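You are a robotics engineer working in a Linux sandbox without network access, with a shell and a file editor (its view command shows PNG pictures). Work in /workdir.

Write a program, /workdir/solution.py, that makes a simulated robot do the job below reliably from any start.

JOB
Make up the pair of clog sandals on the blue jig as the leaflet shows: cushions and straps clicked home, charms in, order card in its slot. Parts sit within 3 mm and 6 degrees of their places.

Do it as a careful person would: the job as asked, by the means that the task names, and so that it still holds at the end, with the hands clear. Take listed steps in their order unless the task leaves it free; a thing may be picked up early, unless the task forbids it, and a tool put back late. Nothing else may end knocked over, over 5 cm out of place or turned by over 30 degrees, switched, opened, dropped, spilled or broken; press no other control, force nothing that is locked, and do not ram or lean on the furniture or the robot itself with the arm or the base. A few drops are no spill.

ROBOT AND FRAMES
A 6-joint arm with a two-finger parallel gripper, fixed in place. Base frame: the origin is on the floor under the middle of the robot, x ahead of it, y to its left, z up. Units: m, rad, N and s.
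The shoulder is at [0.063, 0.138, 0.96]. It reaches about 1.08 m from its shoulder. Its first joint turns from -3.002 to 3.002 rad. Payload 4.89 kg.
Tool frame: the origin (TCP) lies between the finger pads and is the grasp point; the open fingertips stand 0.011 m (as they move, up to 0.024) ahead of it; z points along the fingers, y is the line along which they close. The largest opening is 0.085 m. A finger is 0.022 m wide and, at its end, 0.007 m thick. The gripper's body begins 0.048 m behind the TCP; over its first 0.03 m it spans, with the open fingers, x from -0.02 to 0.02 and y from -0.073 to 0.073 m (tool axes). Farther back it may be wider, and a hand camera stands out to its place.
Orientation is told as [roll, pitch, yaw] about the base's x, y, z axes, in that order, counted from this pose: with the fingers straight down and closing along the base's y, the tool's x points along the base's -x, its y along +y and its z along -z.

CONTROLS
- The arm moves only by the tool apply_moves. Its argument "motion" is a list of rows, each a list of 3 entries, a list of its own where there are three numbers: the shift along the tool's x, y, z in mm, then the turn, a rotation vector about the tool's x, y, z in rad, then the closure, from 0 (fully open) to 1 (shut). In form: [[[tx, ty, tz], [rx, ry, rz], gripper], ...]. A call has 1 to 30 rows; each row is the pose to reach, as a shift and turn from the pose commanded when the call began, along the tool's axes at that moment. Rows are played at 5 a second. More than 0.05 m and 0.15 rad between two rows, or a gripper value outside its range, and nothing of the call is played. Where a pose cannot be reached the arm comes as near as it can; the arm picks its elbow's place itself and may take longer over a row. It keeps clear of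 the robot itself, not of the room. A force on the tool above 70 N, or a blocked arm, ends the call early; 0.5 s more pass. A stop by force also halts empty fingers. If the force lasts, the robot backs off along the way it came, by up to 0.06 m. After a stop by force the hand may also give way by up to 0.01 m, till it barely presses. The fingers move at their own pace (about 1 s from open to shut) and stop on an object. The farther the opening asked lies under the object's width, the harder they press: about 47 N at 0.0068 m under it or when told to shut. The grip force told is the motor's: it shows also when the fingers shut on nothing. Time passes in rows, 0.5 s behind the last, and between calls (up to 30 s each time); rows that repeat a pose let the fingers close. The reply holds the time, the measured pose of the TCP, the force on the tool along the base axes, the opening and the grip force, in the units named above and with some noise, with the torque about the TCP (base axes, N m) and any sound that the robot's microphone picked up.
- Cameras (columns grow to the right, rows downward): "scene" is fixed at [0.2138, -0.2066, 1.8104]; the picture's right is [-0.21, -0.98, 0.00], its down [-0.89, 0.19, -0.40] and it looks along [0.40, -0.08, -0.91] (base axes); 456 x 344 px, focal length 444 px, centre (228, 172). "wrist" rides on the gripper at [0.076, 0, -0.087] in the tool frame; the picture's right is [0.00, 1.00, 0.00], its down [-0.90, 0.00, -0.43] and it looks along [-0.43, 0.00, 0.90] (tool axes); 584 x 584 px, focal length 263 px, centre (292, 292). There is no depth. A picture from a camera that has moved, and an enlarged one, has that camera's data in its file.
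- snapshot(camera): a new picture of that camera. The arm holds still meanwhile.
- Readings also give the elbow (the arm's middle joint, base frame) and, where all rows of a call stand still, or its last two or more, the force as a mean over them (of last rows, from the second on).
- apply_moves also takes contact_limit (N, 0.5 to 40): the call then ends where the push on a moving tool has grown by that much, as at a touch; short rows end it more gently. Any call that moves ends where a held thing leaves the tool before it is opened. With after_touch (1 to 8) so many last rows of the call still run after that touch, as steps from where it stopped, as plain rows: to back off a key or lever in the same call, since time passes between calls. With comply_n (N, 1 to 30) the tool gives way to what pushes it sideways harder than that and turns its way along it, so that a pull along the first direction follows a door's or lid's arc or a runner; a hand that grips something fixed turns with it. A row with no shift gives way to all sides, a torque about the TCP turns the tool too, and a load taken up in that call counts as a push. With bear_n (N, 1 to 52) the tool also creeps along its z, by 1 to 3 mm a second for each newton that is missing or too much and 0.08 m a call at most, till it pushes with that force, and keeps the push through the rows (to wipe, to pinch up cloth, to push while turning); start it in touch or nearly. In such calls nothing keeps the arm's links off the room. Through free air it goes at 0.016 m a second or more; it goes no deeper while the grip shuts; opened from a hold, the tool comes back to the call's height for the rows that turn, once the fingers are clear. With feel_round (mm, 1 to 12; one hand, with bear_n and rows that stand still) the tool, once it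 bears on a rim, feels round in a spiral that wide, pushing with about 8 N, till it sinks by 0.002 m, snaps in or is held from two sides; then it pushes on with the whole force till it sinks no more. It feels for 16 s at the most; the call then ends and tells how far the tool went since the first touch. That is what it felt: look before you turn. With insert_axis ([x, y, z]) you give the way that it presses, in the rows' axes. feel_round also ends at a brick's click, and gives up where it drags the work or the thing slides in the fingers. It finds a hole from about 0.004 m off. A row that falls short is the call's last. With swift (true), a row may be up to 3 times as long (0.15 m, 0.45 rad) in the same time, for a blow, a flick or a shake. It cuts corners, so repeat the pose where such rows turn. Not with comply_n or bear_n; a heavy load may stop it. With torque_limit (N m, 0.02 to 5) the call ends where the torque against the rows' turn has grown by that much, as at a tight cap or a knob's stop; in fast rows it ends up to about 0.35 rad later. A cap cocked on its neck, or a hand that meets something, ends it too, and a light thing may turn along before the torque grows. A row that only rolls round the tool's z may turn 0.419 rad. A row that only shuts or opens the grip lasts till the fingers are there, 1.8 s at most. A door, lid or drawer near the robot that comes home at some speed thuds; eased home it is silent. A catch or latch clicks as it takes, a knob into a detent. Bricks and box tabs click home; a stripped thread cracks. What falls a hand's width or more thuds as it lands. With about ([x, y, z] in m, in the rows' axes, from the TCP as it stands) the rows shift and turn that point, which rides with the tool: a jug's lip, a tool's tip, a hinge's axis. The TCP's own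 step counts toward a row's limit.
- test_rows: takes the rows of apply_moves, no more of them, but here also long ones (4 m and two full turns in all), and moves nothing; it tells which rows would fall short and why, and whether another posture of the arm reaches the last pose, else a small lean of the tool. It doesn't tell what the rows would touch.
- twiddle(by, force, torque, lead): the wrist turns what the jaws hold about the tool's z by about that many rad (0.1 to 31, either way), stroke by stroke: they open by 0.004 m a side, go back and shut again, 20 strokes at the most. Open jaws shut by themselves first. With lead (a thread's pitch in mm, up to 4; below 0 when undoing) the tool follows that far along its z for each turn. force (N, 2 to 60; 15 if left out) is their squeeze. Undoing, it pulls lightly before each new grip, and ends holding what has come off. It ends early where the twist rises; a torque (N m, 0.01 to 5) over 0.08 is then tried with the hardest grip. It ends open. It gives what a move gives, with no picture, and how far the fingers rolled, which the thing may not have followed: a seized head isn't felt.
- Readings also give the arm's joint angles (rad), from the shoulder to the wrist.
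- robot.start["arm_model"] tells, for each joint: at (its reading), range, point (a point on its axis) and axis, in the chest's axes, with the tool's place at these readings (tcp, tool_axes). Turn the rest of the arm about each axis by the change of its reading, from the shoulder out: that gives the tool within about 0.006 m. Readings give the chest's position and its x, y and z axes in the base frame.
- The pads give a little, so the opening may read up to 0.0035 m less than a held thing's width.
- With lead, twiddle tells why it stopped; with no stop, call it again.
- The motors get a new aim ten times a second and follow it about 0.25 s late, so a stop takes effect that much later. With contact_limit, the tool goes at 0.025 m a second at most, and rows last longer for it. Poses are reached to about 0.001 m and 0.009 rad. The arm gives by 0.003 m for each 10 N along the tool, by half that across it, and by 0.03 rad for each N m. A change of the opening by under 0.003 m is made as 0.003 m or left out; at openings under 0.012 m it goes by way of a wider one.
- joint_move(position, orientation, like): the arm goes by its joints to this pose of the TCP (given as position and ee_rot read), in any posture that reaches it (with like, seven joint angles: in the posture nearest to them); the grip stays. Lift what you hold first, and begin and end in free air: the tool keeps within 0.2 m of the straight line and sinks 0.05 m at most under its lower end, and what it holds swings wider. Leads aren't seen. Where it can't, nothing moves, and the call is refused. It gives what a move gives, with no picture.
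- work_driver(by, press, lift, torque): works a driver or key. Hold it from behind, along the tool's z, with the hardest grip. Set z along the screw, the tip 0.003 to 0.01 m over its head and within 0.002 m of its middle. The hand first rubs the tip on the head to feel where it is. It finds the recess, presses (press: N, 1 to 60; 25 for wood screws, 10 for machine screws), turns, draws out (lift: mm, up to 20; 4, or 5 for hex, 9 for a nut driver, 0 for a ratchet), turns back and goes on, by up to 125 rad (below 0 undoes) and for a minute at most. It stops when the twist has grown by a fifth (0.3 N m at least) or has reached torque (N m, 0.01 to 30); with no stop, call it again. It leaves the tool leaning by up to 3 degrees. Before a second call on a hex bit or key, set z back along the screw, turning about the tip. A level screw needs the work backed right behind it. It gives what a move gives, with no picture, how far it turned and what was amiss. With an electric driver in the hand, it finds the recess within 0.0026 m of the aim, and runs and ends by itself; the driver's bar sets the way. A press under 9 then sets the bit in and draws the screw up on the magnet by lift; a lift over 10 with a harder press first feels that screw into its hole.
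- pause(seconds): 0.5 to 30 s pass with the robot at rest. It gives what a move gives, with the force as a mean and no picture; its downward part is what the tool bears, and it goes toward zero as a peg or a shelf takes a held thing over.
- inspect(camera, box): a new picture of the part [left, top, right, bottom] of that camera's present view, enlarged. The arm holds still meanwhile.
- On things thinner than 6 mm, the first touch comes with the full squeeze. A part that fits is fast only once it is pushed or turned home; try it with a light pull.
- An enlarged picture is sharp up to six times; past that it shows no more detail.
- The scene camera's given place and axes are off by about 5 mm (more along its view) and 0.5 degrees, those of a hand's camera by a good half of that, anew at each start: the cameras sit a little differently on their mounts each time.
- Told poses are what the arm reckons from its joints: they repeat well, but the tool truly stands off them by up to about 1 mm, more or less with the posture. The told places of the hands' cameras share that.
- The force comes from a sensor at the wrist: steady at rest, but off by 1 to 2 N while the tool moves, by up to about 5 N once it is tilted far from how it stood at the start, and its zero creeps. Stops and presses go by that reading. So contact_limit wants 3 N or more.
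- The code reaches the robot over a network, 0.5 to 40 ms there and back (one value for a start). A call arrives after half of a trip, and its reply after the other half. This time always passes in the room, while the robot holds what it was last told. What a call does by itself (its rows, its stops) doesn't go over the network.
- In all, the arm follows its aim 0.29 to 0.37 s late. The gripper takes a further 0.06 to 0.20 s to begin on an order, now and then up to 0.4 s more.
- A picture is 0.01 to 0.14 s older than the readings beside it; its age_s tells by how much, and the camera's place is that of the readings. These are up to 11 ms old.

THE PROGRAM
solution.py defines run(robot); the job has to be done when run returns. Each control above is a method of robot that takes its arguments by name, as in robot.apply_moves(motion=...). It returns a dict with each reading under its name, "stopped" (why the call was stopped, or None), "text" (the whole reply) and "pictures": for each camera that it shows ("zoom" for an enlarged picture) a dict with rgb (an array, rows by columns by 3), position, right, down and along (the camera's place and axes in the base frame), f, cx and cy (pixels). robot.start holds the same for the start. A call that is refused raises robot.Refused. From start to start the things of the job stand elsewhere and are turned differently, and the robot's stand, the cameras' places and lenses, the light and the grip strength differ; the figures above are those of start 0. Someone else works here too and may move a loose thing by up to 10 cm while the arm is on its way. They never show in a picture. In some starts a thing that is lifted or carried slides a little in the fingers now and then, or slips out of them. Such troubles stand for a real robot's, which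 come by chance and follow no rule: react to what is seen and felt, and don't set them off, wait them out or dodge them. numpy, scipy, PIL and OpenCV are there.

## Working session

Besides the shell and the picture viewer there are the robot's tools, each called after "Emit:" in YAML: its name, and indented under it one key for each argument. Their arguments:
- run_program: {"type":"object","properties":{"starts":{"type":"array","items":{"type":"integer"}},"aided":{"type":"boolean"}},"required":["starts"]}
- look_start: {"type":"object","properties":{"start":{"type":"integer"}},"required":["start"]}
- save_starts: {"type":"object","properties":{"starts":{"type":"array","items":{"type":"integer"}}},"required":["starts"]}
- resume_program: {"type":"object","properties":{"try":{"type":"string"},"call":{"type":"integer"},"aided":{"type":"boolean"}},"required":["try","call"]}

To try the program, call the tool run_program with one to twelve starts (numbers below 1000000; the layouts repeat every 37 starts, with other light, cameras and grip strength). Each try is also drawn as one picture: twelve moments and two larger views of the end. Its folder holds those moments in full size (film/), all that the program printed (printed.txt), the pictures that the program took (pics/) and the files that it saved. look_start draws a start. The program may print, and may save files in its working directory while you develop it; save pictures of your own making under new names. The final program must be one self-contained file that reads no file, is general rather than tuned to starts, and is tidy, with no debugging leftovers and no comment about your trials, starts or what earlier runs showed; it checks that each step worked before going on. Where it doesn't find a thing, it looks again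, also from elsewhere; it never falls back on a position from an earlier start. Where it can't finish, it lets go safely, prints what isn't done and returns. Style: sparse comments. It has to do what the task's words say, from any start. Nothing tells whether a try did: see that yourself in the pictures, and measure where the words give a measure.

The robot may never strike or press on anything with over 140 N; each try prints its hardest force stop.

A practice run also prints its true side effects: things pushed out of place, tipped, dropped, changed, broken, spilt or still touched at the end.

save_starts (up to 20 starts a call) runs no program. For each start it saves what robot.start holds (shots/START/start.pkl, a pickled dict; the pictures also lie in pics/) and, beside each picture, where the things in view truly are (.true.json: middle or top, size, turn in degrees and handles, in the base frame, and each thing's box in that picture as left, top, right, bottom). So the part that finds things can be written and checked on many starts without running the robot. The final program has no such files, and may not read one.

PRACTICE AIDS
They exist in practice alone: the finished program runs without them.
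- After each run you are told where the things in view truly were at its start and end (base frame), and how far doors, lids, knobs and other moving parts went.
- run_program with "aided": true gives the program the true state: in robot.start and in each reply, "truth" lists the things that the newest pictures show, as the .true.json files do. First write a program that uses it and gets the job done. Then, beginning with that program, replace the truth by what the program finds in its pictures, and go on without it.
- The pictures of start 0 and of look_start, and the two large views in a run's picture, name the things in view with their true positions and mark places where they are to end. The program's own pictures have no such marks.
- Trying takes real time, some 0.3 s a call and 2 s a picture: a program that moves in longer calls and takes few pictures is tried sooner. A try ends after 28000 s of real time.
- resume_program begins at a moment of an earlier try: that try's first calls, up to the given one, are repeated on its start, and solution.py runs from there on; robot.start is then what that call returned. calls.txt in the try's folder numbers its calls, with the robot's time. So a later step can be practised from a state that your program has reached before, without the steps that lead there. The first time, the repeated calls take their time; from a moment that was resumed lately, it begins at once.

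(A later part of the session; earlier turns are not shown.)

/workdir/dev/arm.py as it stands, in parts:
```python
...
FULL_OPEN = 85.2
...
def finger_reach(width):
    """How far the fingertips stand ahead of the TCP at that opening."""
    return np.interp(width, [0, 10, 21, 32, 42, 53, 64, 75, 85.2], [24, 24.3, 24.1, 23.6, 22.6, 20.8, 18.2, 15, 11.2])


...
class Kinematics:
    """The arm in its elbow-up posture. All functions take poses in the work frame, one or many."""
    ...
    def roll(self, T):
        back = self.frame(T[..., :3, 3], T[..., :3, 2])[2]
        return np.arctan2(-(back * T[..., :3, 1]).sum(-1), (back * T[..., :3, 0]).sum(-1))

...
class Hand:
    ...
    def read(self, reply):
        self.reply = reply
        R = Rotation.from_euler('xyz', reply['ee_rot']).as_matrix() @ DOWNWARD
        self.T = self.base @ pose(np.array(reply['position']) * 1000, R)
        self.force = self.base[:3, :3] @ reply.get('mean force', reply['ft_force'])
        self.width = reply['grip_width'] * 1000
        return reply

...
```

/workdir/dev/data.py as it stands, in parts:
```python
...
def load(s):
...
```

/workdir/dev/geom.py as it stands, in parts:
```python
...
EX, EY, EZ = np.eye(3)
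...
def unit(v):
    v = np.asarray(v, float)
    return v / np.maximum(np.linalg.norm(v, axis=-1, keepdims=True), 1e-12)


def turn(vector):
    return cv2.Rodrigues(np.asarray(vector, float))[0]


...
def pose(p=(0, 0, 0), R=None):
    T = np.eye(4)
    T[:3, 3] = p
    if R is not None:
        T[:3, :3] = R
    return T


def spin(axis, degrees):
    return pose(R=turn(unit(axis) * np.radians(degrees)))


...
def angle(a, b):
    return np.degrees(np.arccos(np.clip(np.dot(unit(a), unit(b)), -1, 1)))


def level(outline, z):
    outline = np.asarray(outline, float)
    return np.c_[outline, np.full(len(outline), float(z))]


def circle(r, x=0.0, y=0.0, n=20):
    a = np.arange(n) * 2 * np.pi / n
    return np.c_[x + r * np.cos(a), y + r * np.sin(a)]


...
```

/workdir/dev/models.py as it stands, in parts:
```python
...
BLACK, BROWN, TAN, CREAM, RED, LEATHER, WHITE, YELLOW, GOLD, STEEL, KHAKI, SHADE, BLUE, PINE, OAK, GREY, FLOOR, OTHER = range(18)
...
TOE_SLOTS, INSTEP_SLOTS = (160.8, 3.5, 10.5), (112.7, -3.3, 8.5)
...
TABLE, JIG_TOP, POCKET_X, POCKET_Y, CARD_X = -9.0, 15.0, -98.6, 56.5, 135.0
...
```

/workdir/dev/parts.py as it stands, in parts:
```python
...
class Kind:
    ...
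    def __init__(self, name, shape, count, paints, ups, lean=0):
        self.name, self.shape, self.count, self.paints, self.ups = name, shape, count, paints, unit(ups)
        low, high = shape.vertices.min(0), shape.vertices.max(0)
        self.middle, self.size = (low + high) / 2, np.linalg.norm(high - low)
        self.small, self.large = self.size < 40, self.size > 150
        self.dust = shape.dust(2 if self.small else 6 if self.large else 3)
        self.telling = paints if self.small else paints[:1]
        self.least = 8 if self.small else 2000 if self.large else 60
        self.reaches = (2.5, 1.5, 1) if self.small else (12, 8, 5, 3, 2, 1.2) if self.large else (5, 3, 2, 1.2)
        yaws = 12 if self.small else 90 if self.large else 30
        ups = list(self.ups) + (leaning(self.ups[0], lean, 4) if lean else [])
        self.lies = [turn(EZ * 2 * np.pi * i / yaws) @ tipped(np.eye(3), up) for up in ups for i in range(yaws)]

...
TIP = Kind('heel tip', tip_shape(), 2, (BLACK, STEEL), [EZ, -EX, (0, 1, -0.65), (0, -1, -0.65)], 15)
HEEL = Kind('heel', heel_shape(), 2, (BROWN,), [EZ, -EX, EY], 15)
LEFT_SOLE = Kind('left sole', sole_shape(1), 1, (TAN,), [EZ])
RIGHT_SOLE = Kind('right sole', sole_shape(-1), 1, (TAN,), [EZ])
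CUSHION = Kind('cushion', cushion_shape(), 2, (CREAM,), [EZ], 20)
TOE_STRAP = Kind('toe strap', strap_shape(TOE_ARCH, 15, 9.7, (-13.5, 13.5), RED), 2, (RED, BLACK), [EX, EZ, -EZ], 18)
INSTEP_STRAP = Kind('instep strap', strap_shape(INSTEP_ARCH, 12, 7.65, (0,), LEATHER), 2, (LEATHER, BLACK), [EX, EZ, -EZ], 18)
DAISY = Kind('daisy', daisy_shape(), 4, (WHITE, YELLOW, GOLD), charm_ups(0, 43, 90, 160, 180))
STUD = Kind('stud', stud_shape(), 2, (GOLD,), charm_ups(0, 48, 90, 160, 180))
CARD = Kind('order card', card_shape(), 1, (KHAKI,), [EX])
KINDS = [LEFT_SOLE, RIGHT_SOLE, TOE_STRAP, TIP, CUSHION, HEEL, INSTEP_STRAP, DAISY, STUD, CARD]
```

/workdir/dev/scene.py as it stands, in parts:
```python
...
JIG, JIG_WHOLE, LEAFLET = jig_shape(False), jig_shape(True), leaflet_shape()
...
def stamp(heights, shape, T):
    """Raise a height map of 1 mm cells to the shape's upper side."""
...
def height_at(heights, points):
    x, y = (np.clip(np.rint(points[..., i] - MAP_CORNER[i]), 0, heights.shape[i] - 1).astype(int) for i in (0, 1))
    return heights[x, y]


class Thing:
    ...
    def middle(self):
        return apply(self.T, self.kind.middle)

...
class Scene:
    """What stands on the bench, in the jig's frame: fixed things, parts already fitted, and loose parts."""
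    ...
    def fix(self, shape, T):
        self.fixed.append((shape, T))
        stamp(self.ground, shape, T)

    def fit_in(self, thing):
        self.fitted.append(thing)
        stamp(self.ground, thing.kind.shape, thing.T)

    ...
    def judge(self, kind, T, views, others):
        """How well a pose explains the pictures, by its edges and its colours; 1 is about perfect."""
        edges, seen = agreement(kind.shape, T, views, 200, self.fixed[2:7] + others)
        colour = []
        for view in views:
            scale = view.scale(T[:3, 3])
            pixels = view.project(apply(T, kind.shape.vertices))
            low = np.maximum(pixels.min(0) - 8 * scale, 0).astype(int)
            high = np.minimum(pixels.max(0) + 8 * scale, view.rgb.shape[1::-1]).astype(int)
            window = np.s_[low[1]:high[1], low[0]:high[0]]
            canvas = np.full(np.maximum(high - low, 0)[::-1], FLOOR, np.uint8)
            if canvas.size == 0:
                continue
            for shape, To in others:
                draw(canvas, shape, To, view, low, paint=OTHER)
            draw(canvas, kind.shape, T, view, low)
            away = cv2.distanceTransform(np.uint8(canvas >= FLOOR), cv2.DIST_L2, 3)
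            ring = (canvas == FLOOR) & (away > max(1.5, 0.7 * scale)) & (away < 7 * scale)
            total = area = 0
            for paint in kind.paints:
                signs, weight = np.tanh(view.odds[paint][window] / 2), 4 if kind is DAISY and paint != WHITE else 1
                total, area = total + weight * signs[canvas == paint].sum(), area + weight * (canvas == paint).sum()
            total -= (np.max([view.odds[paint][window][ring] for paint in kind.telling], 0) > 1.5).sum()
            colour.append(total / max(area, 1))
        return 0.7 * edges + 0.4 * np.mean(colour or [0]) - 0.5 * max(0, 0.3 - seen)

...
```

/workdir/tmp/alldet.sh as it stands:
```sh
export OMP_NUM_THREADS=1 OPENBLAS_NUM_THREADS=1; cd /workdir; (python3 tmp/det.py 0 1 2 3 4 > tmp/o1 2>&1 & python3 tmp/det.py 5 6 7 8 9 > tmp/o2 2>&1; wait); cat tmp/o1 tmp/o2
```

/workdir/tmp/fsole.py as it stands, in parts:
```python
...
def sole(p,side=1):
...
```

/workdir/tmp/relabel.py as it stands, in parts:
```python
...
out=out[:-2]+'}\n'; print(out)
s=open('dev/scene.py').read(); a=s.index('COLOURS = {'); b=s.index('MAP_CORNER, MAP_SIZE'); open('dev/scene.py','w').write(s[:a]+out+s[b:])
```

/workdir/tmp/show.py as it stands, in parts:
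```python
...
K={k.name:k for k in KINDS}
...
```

View /workdir/tmp/a.png

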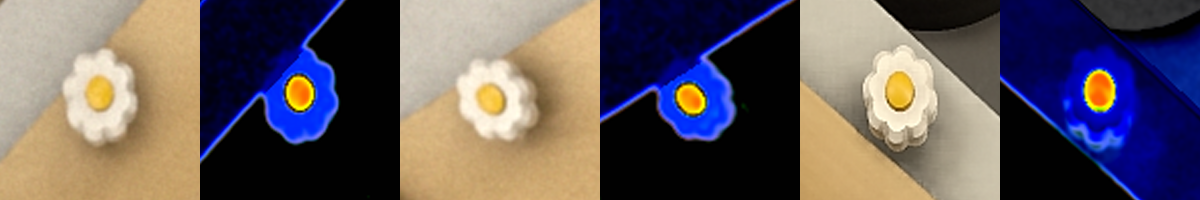

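```bash
cd /workdir; python3 - <<'E'
s=open('dev/parts.py').read()
s=s.replace("self.telling = paints if self.small else paints[:1]","self.telling = (YELLOW, GOLD) if self.small else paints[:1]")
s=s.replace("TOE_STRAP, TIP, CUSHION, HEEL, INSTEP_STRAP, DAISY, STUD, CARD]","TOE_STRAP, TIP, CUSHION, HEEL, INSTEP_STRAP, CARD, DAISY, STUD]")
open('dev/parts.py','w').write(s)
s=open('dev/scene.py').read()
s=s.replace("for paint in kind.telling], 0) > 1.5).sum()","for paint in (kind.paints if kind.small else kind.telling)], 0) > 1.5).sum()")
open('dev/scene.py','w').write(s)
E
sh tmp/alldet.sh | grep -v rej | sed 's/left.*inst//'
cat > dev/plan.py <<'E'
from arm import *
from functools import cache


def lattice(xs, ys, zs):
    return np.stack(np.meshgrid(xs, ys, zs), -1).reshape(-1, 3).astype(float)


def patch(x=(0, 0), y=(0, 0), z=(0, 0)):
    return lattice(*(np.linspace(a, b, int(np.clip(b - a + 1, 1, 12))) for a, b in (x, y, z)))


def pinches(kind):
    """Where a part can be held: closing line, width, the faces that the pads can touch, and a cost."""
    if kind is TIP:
        return [(EX, 30, patch(z=(12, 43)), 0), (EY, 54.8, patch(x=(6, 26), z=(0, 8)), 0.6)]
    if kind is HEEL:
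        return [(EY, 54.8, patch(x=(4, 26), z=(0, 16)), 0), (EX, 58.5, patch(y=(-6, 6), z=(0, 16)), 0.4),
                (EZ, 16, patch((-20, 22), (-18, 18), (8, 8)), 1)]
    if kind.large:
        side = 1 if kind is LEFT_SOLE else -1
        return [(unit([-0.06 * side, 1, 0]), 56.5, patch((56, 76), (4.5 * side,) * 2, (15, 30)), 0)]
    if kind is CUSHION:
        return [(EY, 41.8, patch(x=(-7, 7), z=(0, 7)), 0), (EX, 50.4, patch(y=(-4, 4), z=(0, 7)), 0.4),
                (EZ, 9, patch((-20, 20), (-16, 16), (4.5, 4.5)), 1)]
    if kind in (TOE_STRAP, INSTEP_STRAP):
        half, top, bulge = (15, 39.4, 26.7) if kind is TOE_STRAP else (12, 49.4, 33.5)
        return [(EX, 2 * half, patch(y=(-10, 10), z=(top - 3, top)), 0), (EY, 82, patch((-half, half), z=(bulge,) * 2), 0.6),
                (EZ, 3, patch((-half, half), (-10, 10), (top - 1.5,) * 2), 1)]
    if kind.small:
        width, top = (21.6, 15) if kind is DAISY else (18, 16)
        return [(turn(EZ * a) @ EY, width, patch(z=(8, top)), 0) for a in np.arange(8) * np.pi / 8]
    return [(EX, 1.6, patch(y=(-10, 10), z=(24, 45)), 0)]


class Grips:
    """All the ways of holding a kind of part: tool poses in the part's frame, with widths and costs."""

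    def __init__(self, kind):
        poses, widths, costs = [], [], []
        for axis, width, faces, cost in pinches(kind):
            tip, centre, found = finger_reach(width), faces.mean(0), []
            first = EZ if abs(axis[2]) < 0.5 else EX
            shifts = lattice([-8, -4, 0, 4, 8], [0], np.arange(-12, 20, 1.5))
            for a in np.radians(np.arange(0, 360, 7.5)):
                z = turn(axis * a) @ first
                R = np.c_[np.cross(axis, z), axis, z]
                touch, body = ((p - centre) @ R - shifts[:, None] for p in (faces, kind.dust))
                inset = np.stack([6.3 - np.abs(touch[..., 0]), -4.7 - touch[..., 2]])
                depth = 4.7 + np.maximum(inset.min(0), 0) - np.linalg.norm(np.minimum(inset, 0), axis=0)
                cover = np.clip(np.minimum(depth, touch[..., 2] + 34) / 3, 0, 1).mean(1)
                x, y, ahead = np.abs(body[..., 0]), np.abs(body[..., 1]), body[..., 2]
                struck = (y > width / 2 + 1.8) & (x < 12) & (ahead < 1.5) & (y < width / 2 + 22)
                struck |= (ahead < -35) & (x < 22) & (y > width / 2 + 1.8) | (ahead + tip < -44) & (x < 45)
                for shift, share in zip(shifts[~struck.any(1)], cover[~struck.any(1)]):
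                    found.append((pose(centre + R @ (shift - tip * EZ), R), share, abs(shift[0]) / 40 + max(shift[2] - 10, 0) / 60))
            best = max(share for _, share, _ in found)
            for G, share, extra in found:
                if share > 0.3 * best:
                    poses += [G, G @ spin(EZ, 180)]
                    widths += [width] * 2
                    costs += [cost + extra + 2 * (1 - share / best) ** 2] * 2
        self.poses, self.widths, self.costs = np.array(poses), np.array(widths), np.array(costs)


grips_of = cache(Grips)


@cache
def hand_points(shut, opened):
    """Points on the fingertips over their stroke, on the rest of the gripper with its camera, and on the wrist."""
    tips, body = [], []
    outline = [(-11, -18), (-11, -14), (-11, -10), (-11, -7), (-11, -4.7), (-9.6, -1.4), (-6.3, 0), (-2.1, 0)]
    outline = np.r_[outline, np.multiply(outline, [-1, 1])]
    for width in {shut, opened}:
        h, tip = width / 2, finger_reach(width)
        for y in (h + 0.5, h + 3.3, h + 6.55):
            tips += [np.c_[outline[:, 0], np.full(len(outline), s * y), outline[:, 1] + tip] for s in (-1, 1)]
        tips.append(lattice([-8.5, -4, 0, 4, 8.5], [-h - 15, -h - 11, h + 11, h + 15], [tip - 12]))
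    for ys, xs, z in (([h + 3, h + 12], [-10, 10], tip - 27), (h + np.array([3, 13, 23, 32]), [-16, 0, 16], tip - 40),
                      (np.linspace(5, 62 + 0.26 * h, 7), [-20, 0, 20], -52), (np.linspace(5, 62 + 0.26 * h, 7), [-20, 20], -66)):
        body.append(lattice(xs, np.r_[ys, np.negative(ys)], [z]))
    body += [level(circle(44, n=20), z) for z in (-80, -95, -110, -130)]
    body.append(lattice(np.linspace(52, 113, 6), [-21, -7, 7, 21], [-74, -100, -135]))
    wrist = [level(circle(48, n=10), z) for z in (-150, -180, -210)]
    return [np.concatenate(points) for points in (tips, body, wrist)]


class Space:
    """The room that the arm has, as height maps widened for the fingertips, the gripper and the wrist."""

    def __init__(self, scene, arm, things):
        self.arm, heights = arm, np.maximum(scene.ground, -120)
        for thing in things:
            stamp(heights, thing.kind.shape, thing.T)
        self.heights = heights
        self.maps = [cv2.dilate(heights, cv2.getStructuringElement(cv2.MORPH_ELLIPSE, (5, 5))),
                     cv2.dilate(heights, np.ones((15, 15))) + 3, cv2.dilate(heights, np.ones((37, 37))) + 6]
        self.roomy = cv2.dilate(heights, cv2.getStructuringElement(cv2.MORPH_ELLIPSE, (11, 11)))

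    def over(self, heights, poses, points):
        spots = points @ poses[:, :3, :3].transpose(0, 2, 1) + poses[:, None, :3, 3]
        return (spots[..., 2] - height_at(heights, spots)).min(1)

    def clearance(self, poses, shut, opened, least=-np.inf):
        """How far each tool pose could sink before anything touches; -inf where it is out of reach."""
        ok, links = self.arm.links(poses)
        gap = np.where(ok, (links[..., 2] - 52 - height_at(self.maps[2], links)).min(1), -np.inf)
        for heights, points in zip(self.maps, hand_points(round(shut), round(opened))):
            live = np.nonzero(gap > least)[0]
            gap[live] = np.minimum(gap[live], self.over(heights, poses[live], points))
        return gap

    def path_clear(self, path, width, load, margin):
        poses = np.array(path)
        poses = np.concatenate([poses, (poses[1:] * 2 + poses[:-1]) / 3, (poses[1:] + poses[:-1] * 2) / 3])
        if self.clearance(poses, width, width).min() < margin:
            return False
        points = hand_points(round(width), round(width))[0]
        return self.over(self.maps[1], poses, points if load is None else np.r_[points, load]).min() >= margin


def opening_for(width, gap):
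    return np.minimum(width + 2 * gap, FULL_OPEN)


def backed(poses, distance):
    return poses @ pose(-distance * EZ)


def slant(poses):
    return np.degrees(np.arccos(np.clip(-poses[..., 2, 2], -1, 1)))


BACK_OFF, STEEPEST = 45.0, 72.0


class Plan:
    def __init__(self, grip, width, gap, place, cost, staged=False):
        self.grip, self.width, self.gap, self.place, self.cost, self.staged = grip, width, gap, place, cost, staged


def pick_costs(space, kind, T):
    """For every grip, the cost of taking the part at T with it (inf where it can't) and the gap beside each finger."""
    grips = grips_of(kind)
    poses = T @ grips.poses
    costs, gaps = np.full(len(poses), np.inf), np.zeros(len(poses))
    usable = (slant(poses) < STEEPEST) & (np.abs(poses[:, 2, 1]) < 0.55)
    for width in np.unique(grips.widths):
        for gap, extra in ((6, 0), (3, 0.5)):
            i = np.nonzero(usable & (grips.widths == width) & np.isinf(costs))[0]
            opened = opening_for(width, gap)
            for back in (0, 12, BACK_OFF):
                i = i[space.clearance(backed(poses[i], back), opened if back else width, opened, 1) > 1.2]
            i = i[space.arm.links(pose(25 * EZ) @ poses[i])[0]]
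            snug = space.over(space.roomy, poses[i], hand_points(round(width), round(opened))[0])
            costs[i] = grips.costs[i] + extra + 0.6 * np.clip(1 - snug / 2.5, 0, 1) + (slant(poses[i]) / 60) ** 2 + 4 * poses[i, 2, 1] ** 2
            gaps[i] = gap
    return costs, gaps


def best_place(space, kind, costs, gaps, places, slack, staged=False):
    """The cheapest of those grips that can also bring the part to one of the places, or to within slack over it."""
    grips, best = grips_of(kind), None
    for place in places:
        i = np.nonzero(costs < (best.cost if best else np.inf))[0]
        i = i[slant(place @ grips.poses[i]) < STEEPEST]
        for width in np.unique(grips.widths[i]):
            k = i[grips.widths[i] == width]
            poses = place @ grips.poses[k]
            short = np.maximum(1.2 - space.clearance(poses, width, opening_for(width, 3), -slack), 0)
            total = costs[k] + (slant(poses) / 50) ** 2 + 0.35 * np.minimum(short, 9) + 8 * poses[:, 2, 1] ** 2
            total += 0.3 * np.maximum(np.abs(space.arm.roll(poses)) - 2.5, 0) / 0.5
            total[(short > slack) | ~space.arm.links(pose(70 * EZ) @ poses)[0]] = np.inf
            j = total.argmin()
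            if total[j] < (best.cost if best else np.inf):
                best = Plan(grips.poses[k[j]], width, gaps[k[j]], place, total[j], staged)
                best.short = short[j]
    return best
E
cat > tmp/tplan.py <<'E'
import sys,time; sys.path.insert(0,'/workdir/tmp')
from show import *
from plan import *
def goals(kind,side):
    tip=pose([POCKET_X,side*POCKET_Y,JIG_TOP]); sole=tip
    def strap(sl): return sole@pose([sl[0],-side*sl[1],13])
    if kind is TIP: return [tip],2
    if kind is HEEL: return [tip@pose(8*EZ)],8
    if kind.large: return [sole],0
    if kind is CUSHION: return [tip@pose(40*EZ)@spin(EZ,a) for a in(0,180)],1.5
    if kind is TOE_STRAP: return [strap(TOE_SLOTS)@spin(EZ,a) for a in(0,180)],4
    if kind is INSTEP_STRAP: return [strap(INSTEP_SLOTS)@spin(EZ,a) for a in(0,180)],4
    if kind is DAISY: return [strap(TOE_SLOTS)@pose([0,y,31.4])@spin(EZ,a) for y in([13.5,-13.5][n%2],) for a in range(0,360,45)],4
    if kind is STUD: return [strap(INSTEP_SLOTS)@pose([0,0,41.4])@spin(EZ,a) for a in range(0,360,30)],4
    return [pose([CARD_X,0,18])],6
if __name__=='__main__':
  t0=time.time(); print([(k.name,len(grips_of(k).poses)) for k in KINDS],time.time()-t0)
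  for s in map(int,sys.argv[1:]):
    V,_,base,sh=load(s); things,L=pickle.load(open(f'tmp/det{s}.pkl','rb')); S=Scene(); S.fix(LEAFLET,L)
    S.loose=[Thing(K[n],T) for n,T,sc in things]; arm=Kinematics.__new__(Kinematics); arm.shoulder=sh; o=[]; t0=time.time()
    for kind in (TIP,HEEL,LEFT_SOLE,RIGHT_SOLE,CUSHION,TOE_STRAP,INSTEP_STRAP,DAISY,STUD,CARD):
        for n,t in enumerate(sorted([t for t in S.loose if t.kind is kind],key=lambda t:-t.middle[1])):
            sp=Space(S,arm,[u for u in S.loose if u is not t]); c,g=pick_costs(sp,kind,t.T); pl,slack=goals(kind,np.sign(t.middle[1]))
            b=best_place(sp,kind,c,g,pl,slack); tilt=angle(t.T[:3,2],EZ)
            if b is None: o.append('**%s t%.0f picks=%d at %s'%(kind.name,tilt,np.isfinite(c).sum(),t.middle.round()))
            elif b.cost>1: o.append('%s t%.0f c%.1f w%.0f %.0f/%.0f s%.1f'%(kind.name,tilt,b.cost,b.width,slant(t.T@b.grip),slant(b.place@b.grip),b.short))
            S.loose.remove(t); S.fit_in(Thing(kind,pl[0]))
    print(s,'%.0fs'%(time.time()-t0),'; '.join(o))
E
export OMP_NUM_THREADS=1 OPENBLAS_NUM_THREADS=1; (python3 tmp/tplan.py 0 1 2 3 4 > tmp/o1 2>&1 & python3 tmp/tplan.py 5 6 7 8 9 > tmp/o2 2>&1; wait); cat tmp/o1 tmp/o2
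```

```text
0 leaf [243.  22.] -6.0 t 0.8 14.9 missing []
     0.82, orde 0.89*, dais 0.86*, dais 0.74*, dais 0.78*, dais 0.77*, stud 0.75*, stud 0.86*
1 leaf [191. -61.] 1.0 t 0.9 21.1 missing []
     0.92, orde 0.91*, dais 0.84*, dais 0.79*, dais 0.77*, stud 0.93*, stud 0.89*, dais 0.63*
2 leaf [231. -21.] -4.0 t 0.6 19.9 missing []
     0.85, orde 0.94*, dais 0.82*, dais 0.82*, stud 0.88*, stud 0.74!d3,t10/180, dais 0.60*, dais 0.60*
3 leaf [226. -30.] -4.0 t 0.6 21.9 missing []
     0.89, orde 0.91*, dais 0.88*, dais 0.80*, dais 0.82*, stud 0.87*, stud 0.87*, dais 0.50*
4 leaf [221.   9.] -6.0 t 0.6 15.5 missing []
     0.89, orde 0.85*, dais 0.79*, dais 0.74*, dais 0.76*, stud 0.87!d0,t9/0, stud 0.83*, dais 0.49*
5 leaf [221. -20.] 3.0 t 0.8 19.4 missing []
     0.87, orde 0.88*, dais 0.74*, stud 0.85*, stud 0.88*, dais 0.67*, dais 0.61*, dais 0.52*
6 leaf [225.  50.] 4.0 t 0.9 16.4 missing []
     0.88, orde 0.89*, dais 0.81*, dais 0.68*, dais 0.72*, dais 0.88*, stud 0.89*, stud 0.88*
7 leaf [237.   1.] -4.0 t 0.6 16.5 missing []
     0.84, orde 0.93*, dais 0.78*, dais 0.75*, dais 0.71*, dais 0.85*, stud 0.92*, stud 0.90*
8 leaf [247.  -0.] 4.0 t 0.6 15.8 missing []
     0.89, orde 0.83*, dais 0.73*, dais 0.81*, dais 0.77*, dais 0.78*, stud 0.80*, stud 0.95*
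9 leaf [201. -61.] 1.0 t 0.6 17.7 missing []
     0.84, orde 0.93*, dais 0.79*, dais 0.81*, dais 0.68*, stud 0.92*, stud 0.83*, dais 0.46*
[('left sole', 1604), ('right sole', 1940), ('toe strap', 15208), ('heel tip', 8808), ('cushion', 22240), ('heel', 22884), ('instep strap', 14744), ('order card', 6808), ('daisy', 49824), ('stud', 50208)] 4.477174997329712
0 5s cushion t24 c1.1 w50 17/7 s0.0; cushion t5 c1.2 w42 5/0 s0.0; toe strap t90 c2.4 w82 60/30 s0.0; **instep strap t90 picks=1149 at [148. 219.  12.]; **instep strap t90 picks=1394 at [ 168. -340.   12.]; **stud t90 picks=295 at [  20. -465.    0.]
1 5s cushion t21 c1.1 w50 21/0 s0.0; toe strap t76 c1.9 w82 32/45 s0.0; toe strap t90 c2.9 w82 60/30 s0.0; **instep strap t90 picks=1414 at [120. 206.  12.]; instep strap t90 c3.1 w82 30/60 s0.4; **daisy t180 picks=1764 at [218. 414.   1.]
2 4s cushion t0 c1.1 w50 0/0 s0.0; cushion t5 c1.0 w42 5/0 s0.0; toe strap t90 c3.6 w82 60/30 s3.7; **toe strap t90 picks=1628 at [ 168. -403.   15.]; **instep strap t93 picks=4 at [178. 417.   8.]; **instep strap t90 picks=875 at [ 133. -290.   12.]
3 5s cushion t4 c1.1 w42 4/0 s0.0; toe strap t71 c1.7 w82 33/38 s0.0; toe strap t90 c2.4 w82 45/45 s0.0; instep strap t90 c2.2 w82 60/30 s0.0; daisy t42 c1.1 w22 5/37 s0.0
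4 5s cushion t20 c1.0 w50 12/7 s0.1; toe strap t90 c2.4 w82 37/52 s0.0; toe strap t90 c2.2 w82 37/52 s0.0; **instep strap t108 picks=1008 at [188. 344.  10.]; instep strap t80 c1.8 w82 50/30 s0.0; daisy t90 c2.8 w22 23/68 s0.0
[('left sole', 1604), ('right sole', 1940), ('toe strap', 15208), ('heel tip', 8808), ('cushion', 22240), ('heel', 22884), ('instep strap', 14744), ('order card', 6808), ('daisy', 49824), ('stud', 50208)] 4.511364459991455
5 5s toe strap t90 c2.2 w82 38/52 s0.0; **instep strap t90 picks=1284 at [142. 178.  12.]; **instep strap t90 picks=1251 at [ 158. -306.   12.]
6 4s cushion t24 c1.4 w50 17/8 s0.0; cushion t0 c1.0 w50 0/0 s0.0; toe strap t90 c3.1 w82 60/30 s2.4; toe strap t90 c2.4 w82 37/52 s0.0; instep strap t90 c2.3 w82 37/52 s0.0; instep strap t90 c2.4 w82 52/38 s0.0; daisy t90 c2.5 w22 22/68 s0.0; daisy t41 c1.4 w22 19/22 s0.0
7 5s toe strap t90 c2.5 w82 60/30 s0.0; **instep strap t96 picks=831 at [ 99. 457.   6.]; **instep strap t105 picks=1528 at [ 117. -453.    9.]
8 5s cushion t0 c1.1 w50 0/0 s0.0; cushion t21 c1.5 w50 21/0 s0.0; toe strap t90 c2.2 w82 37/52 s0.0; toe strap t90 c2.4 w82 30/60 s0.0; instep strap t90 c2.4 w82 38/52 s0.0; instep strap t90 c2.4 w82 53/38 s0.0; stud t47 c1.0 w18 32/15 s0.3
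9 4s toe strap t90 c2.4 w82 60/30 s0.4; instep strap t90 c2.3 w82 37/52 s0.0; instep strap t90 c2.2 w82 60/30 s0.0; daisy t90 c2.5 w22 23/68 s0.0
```

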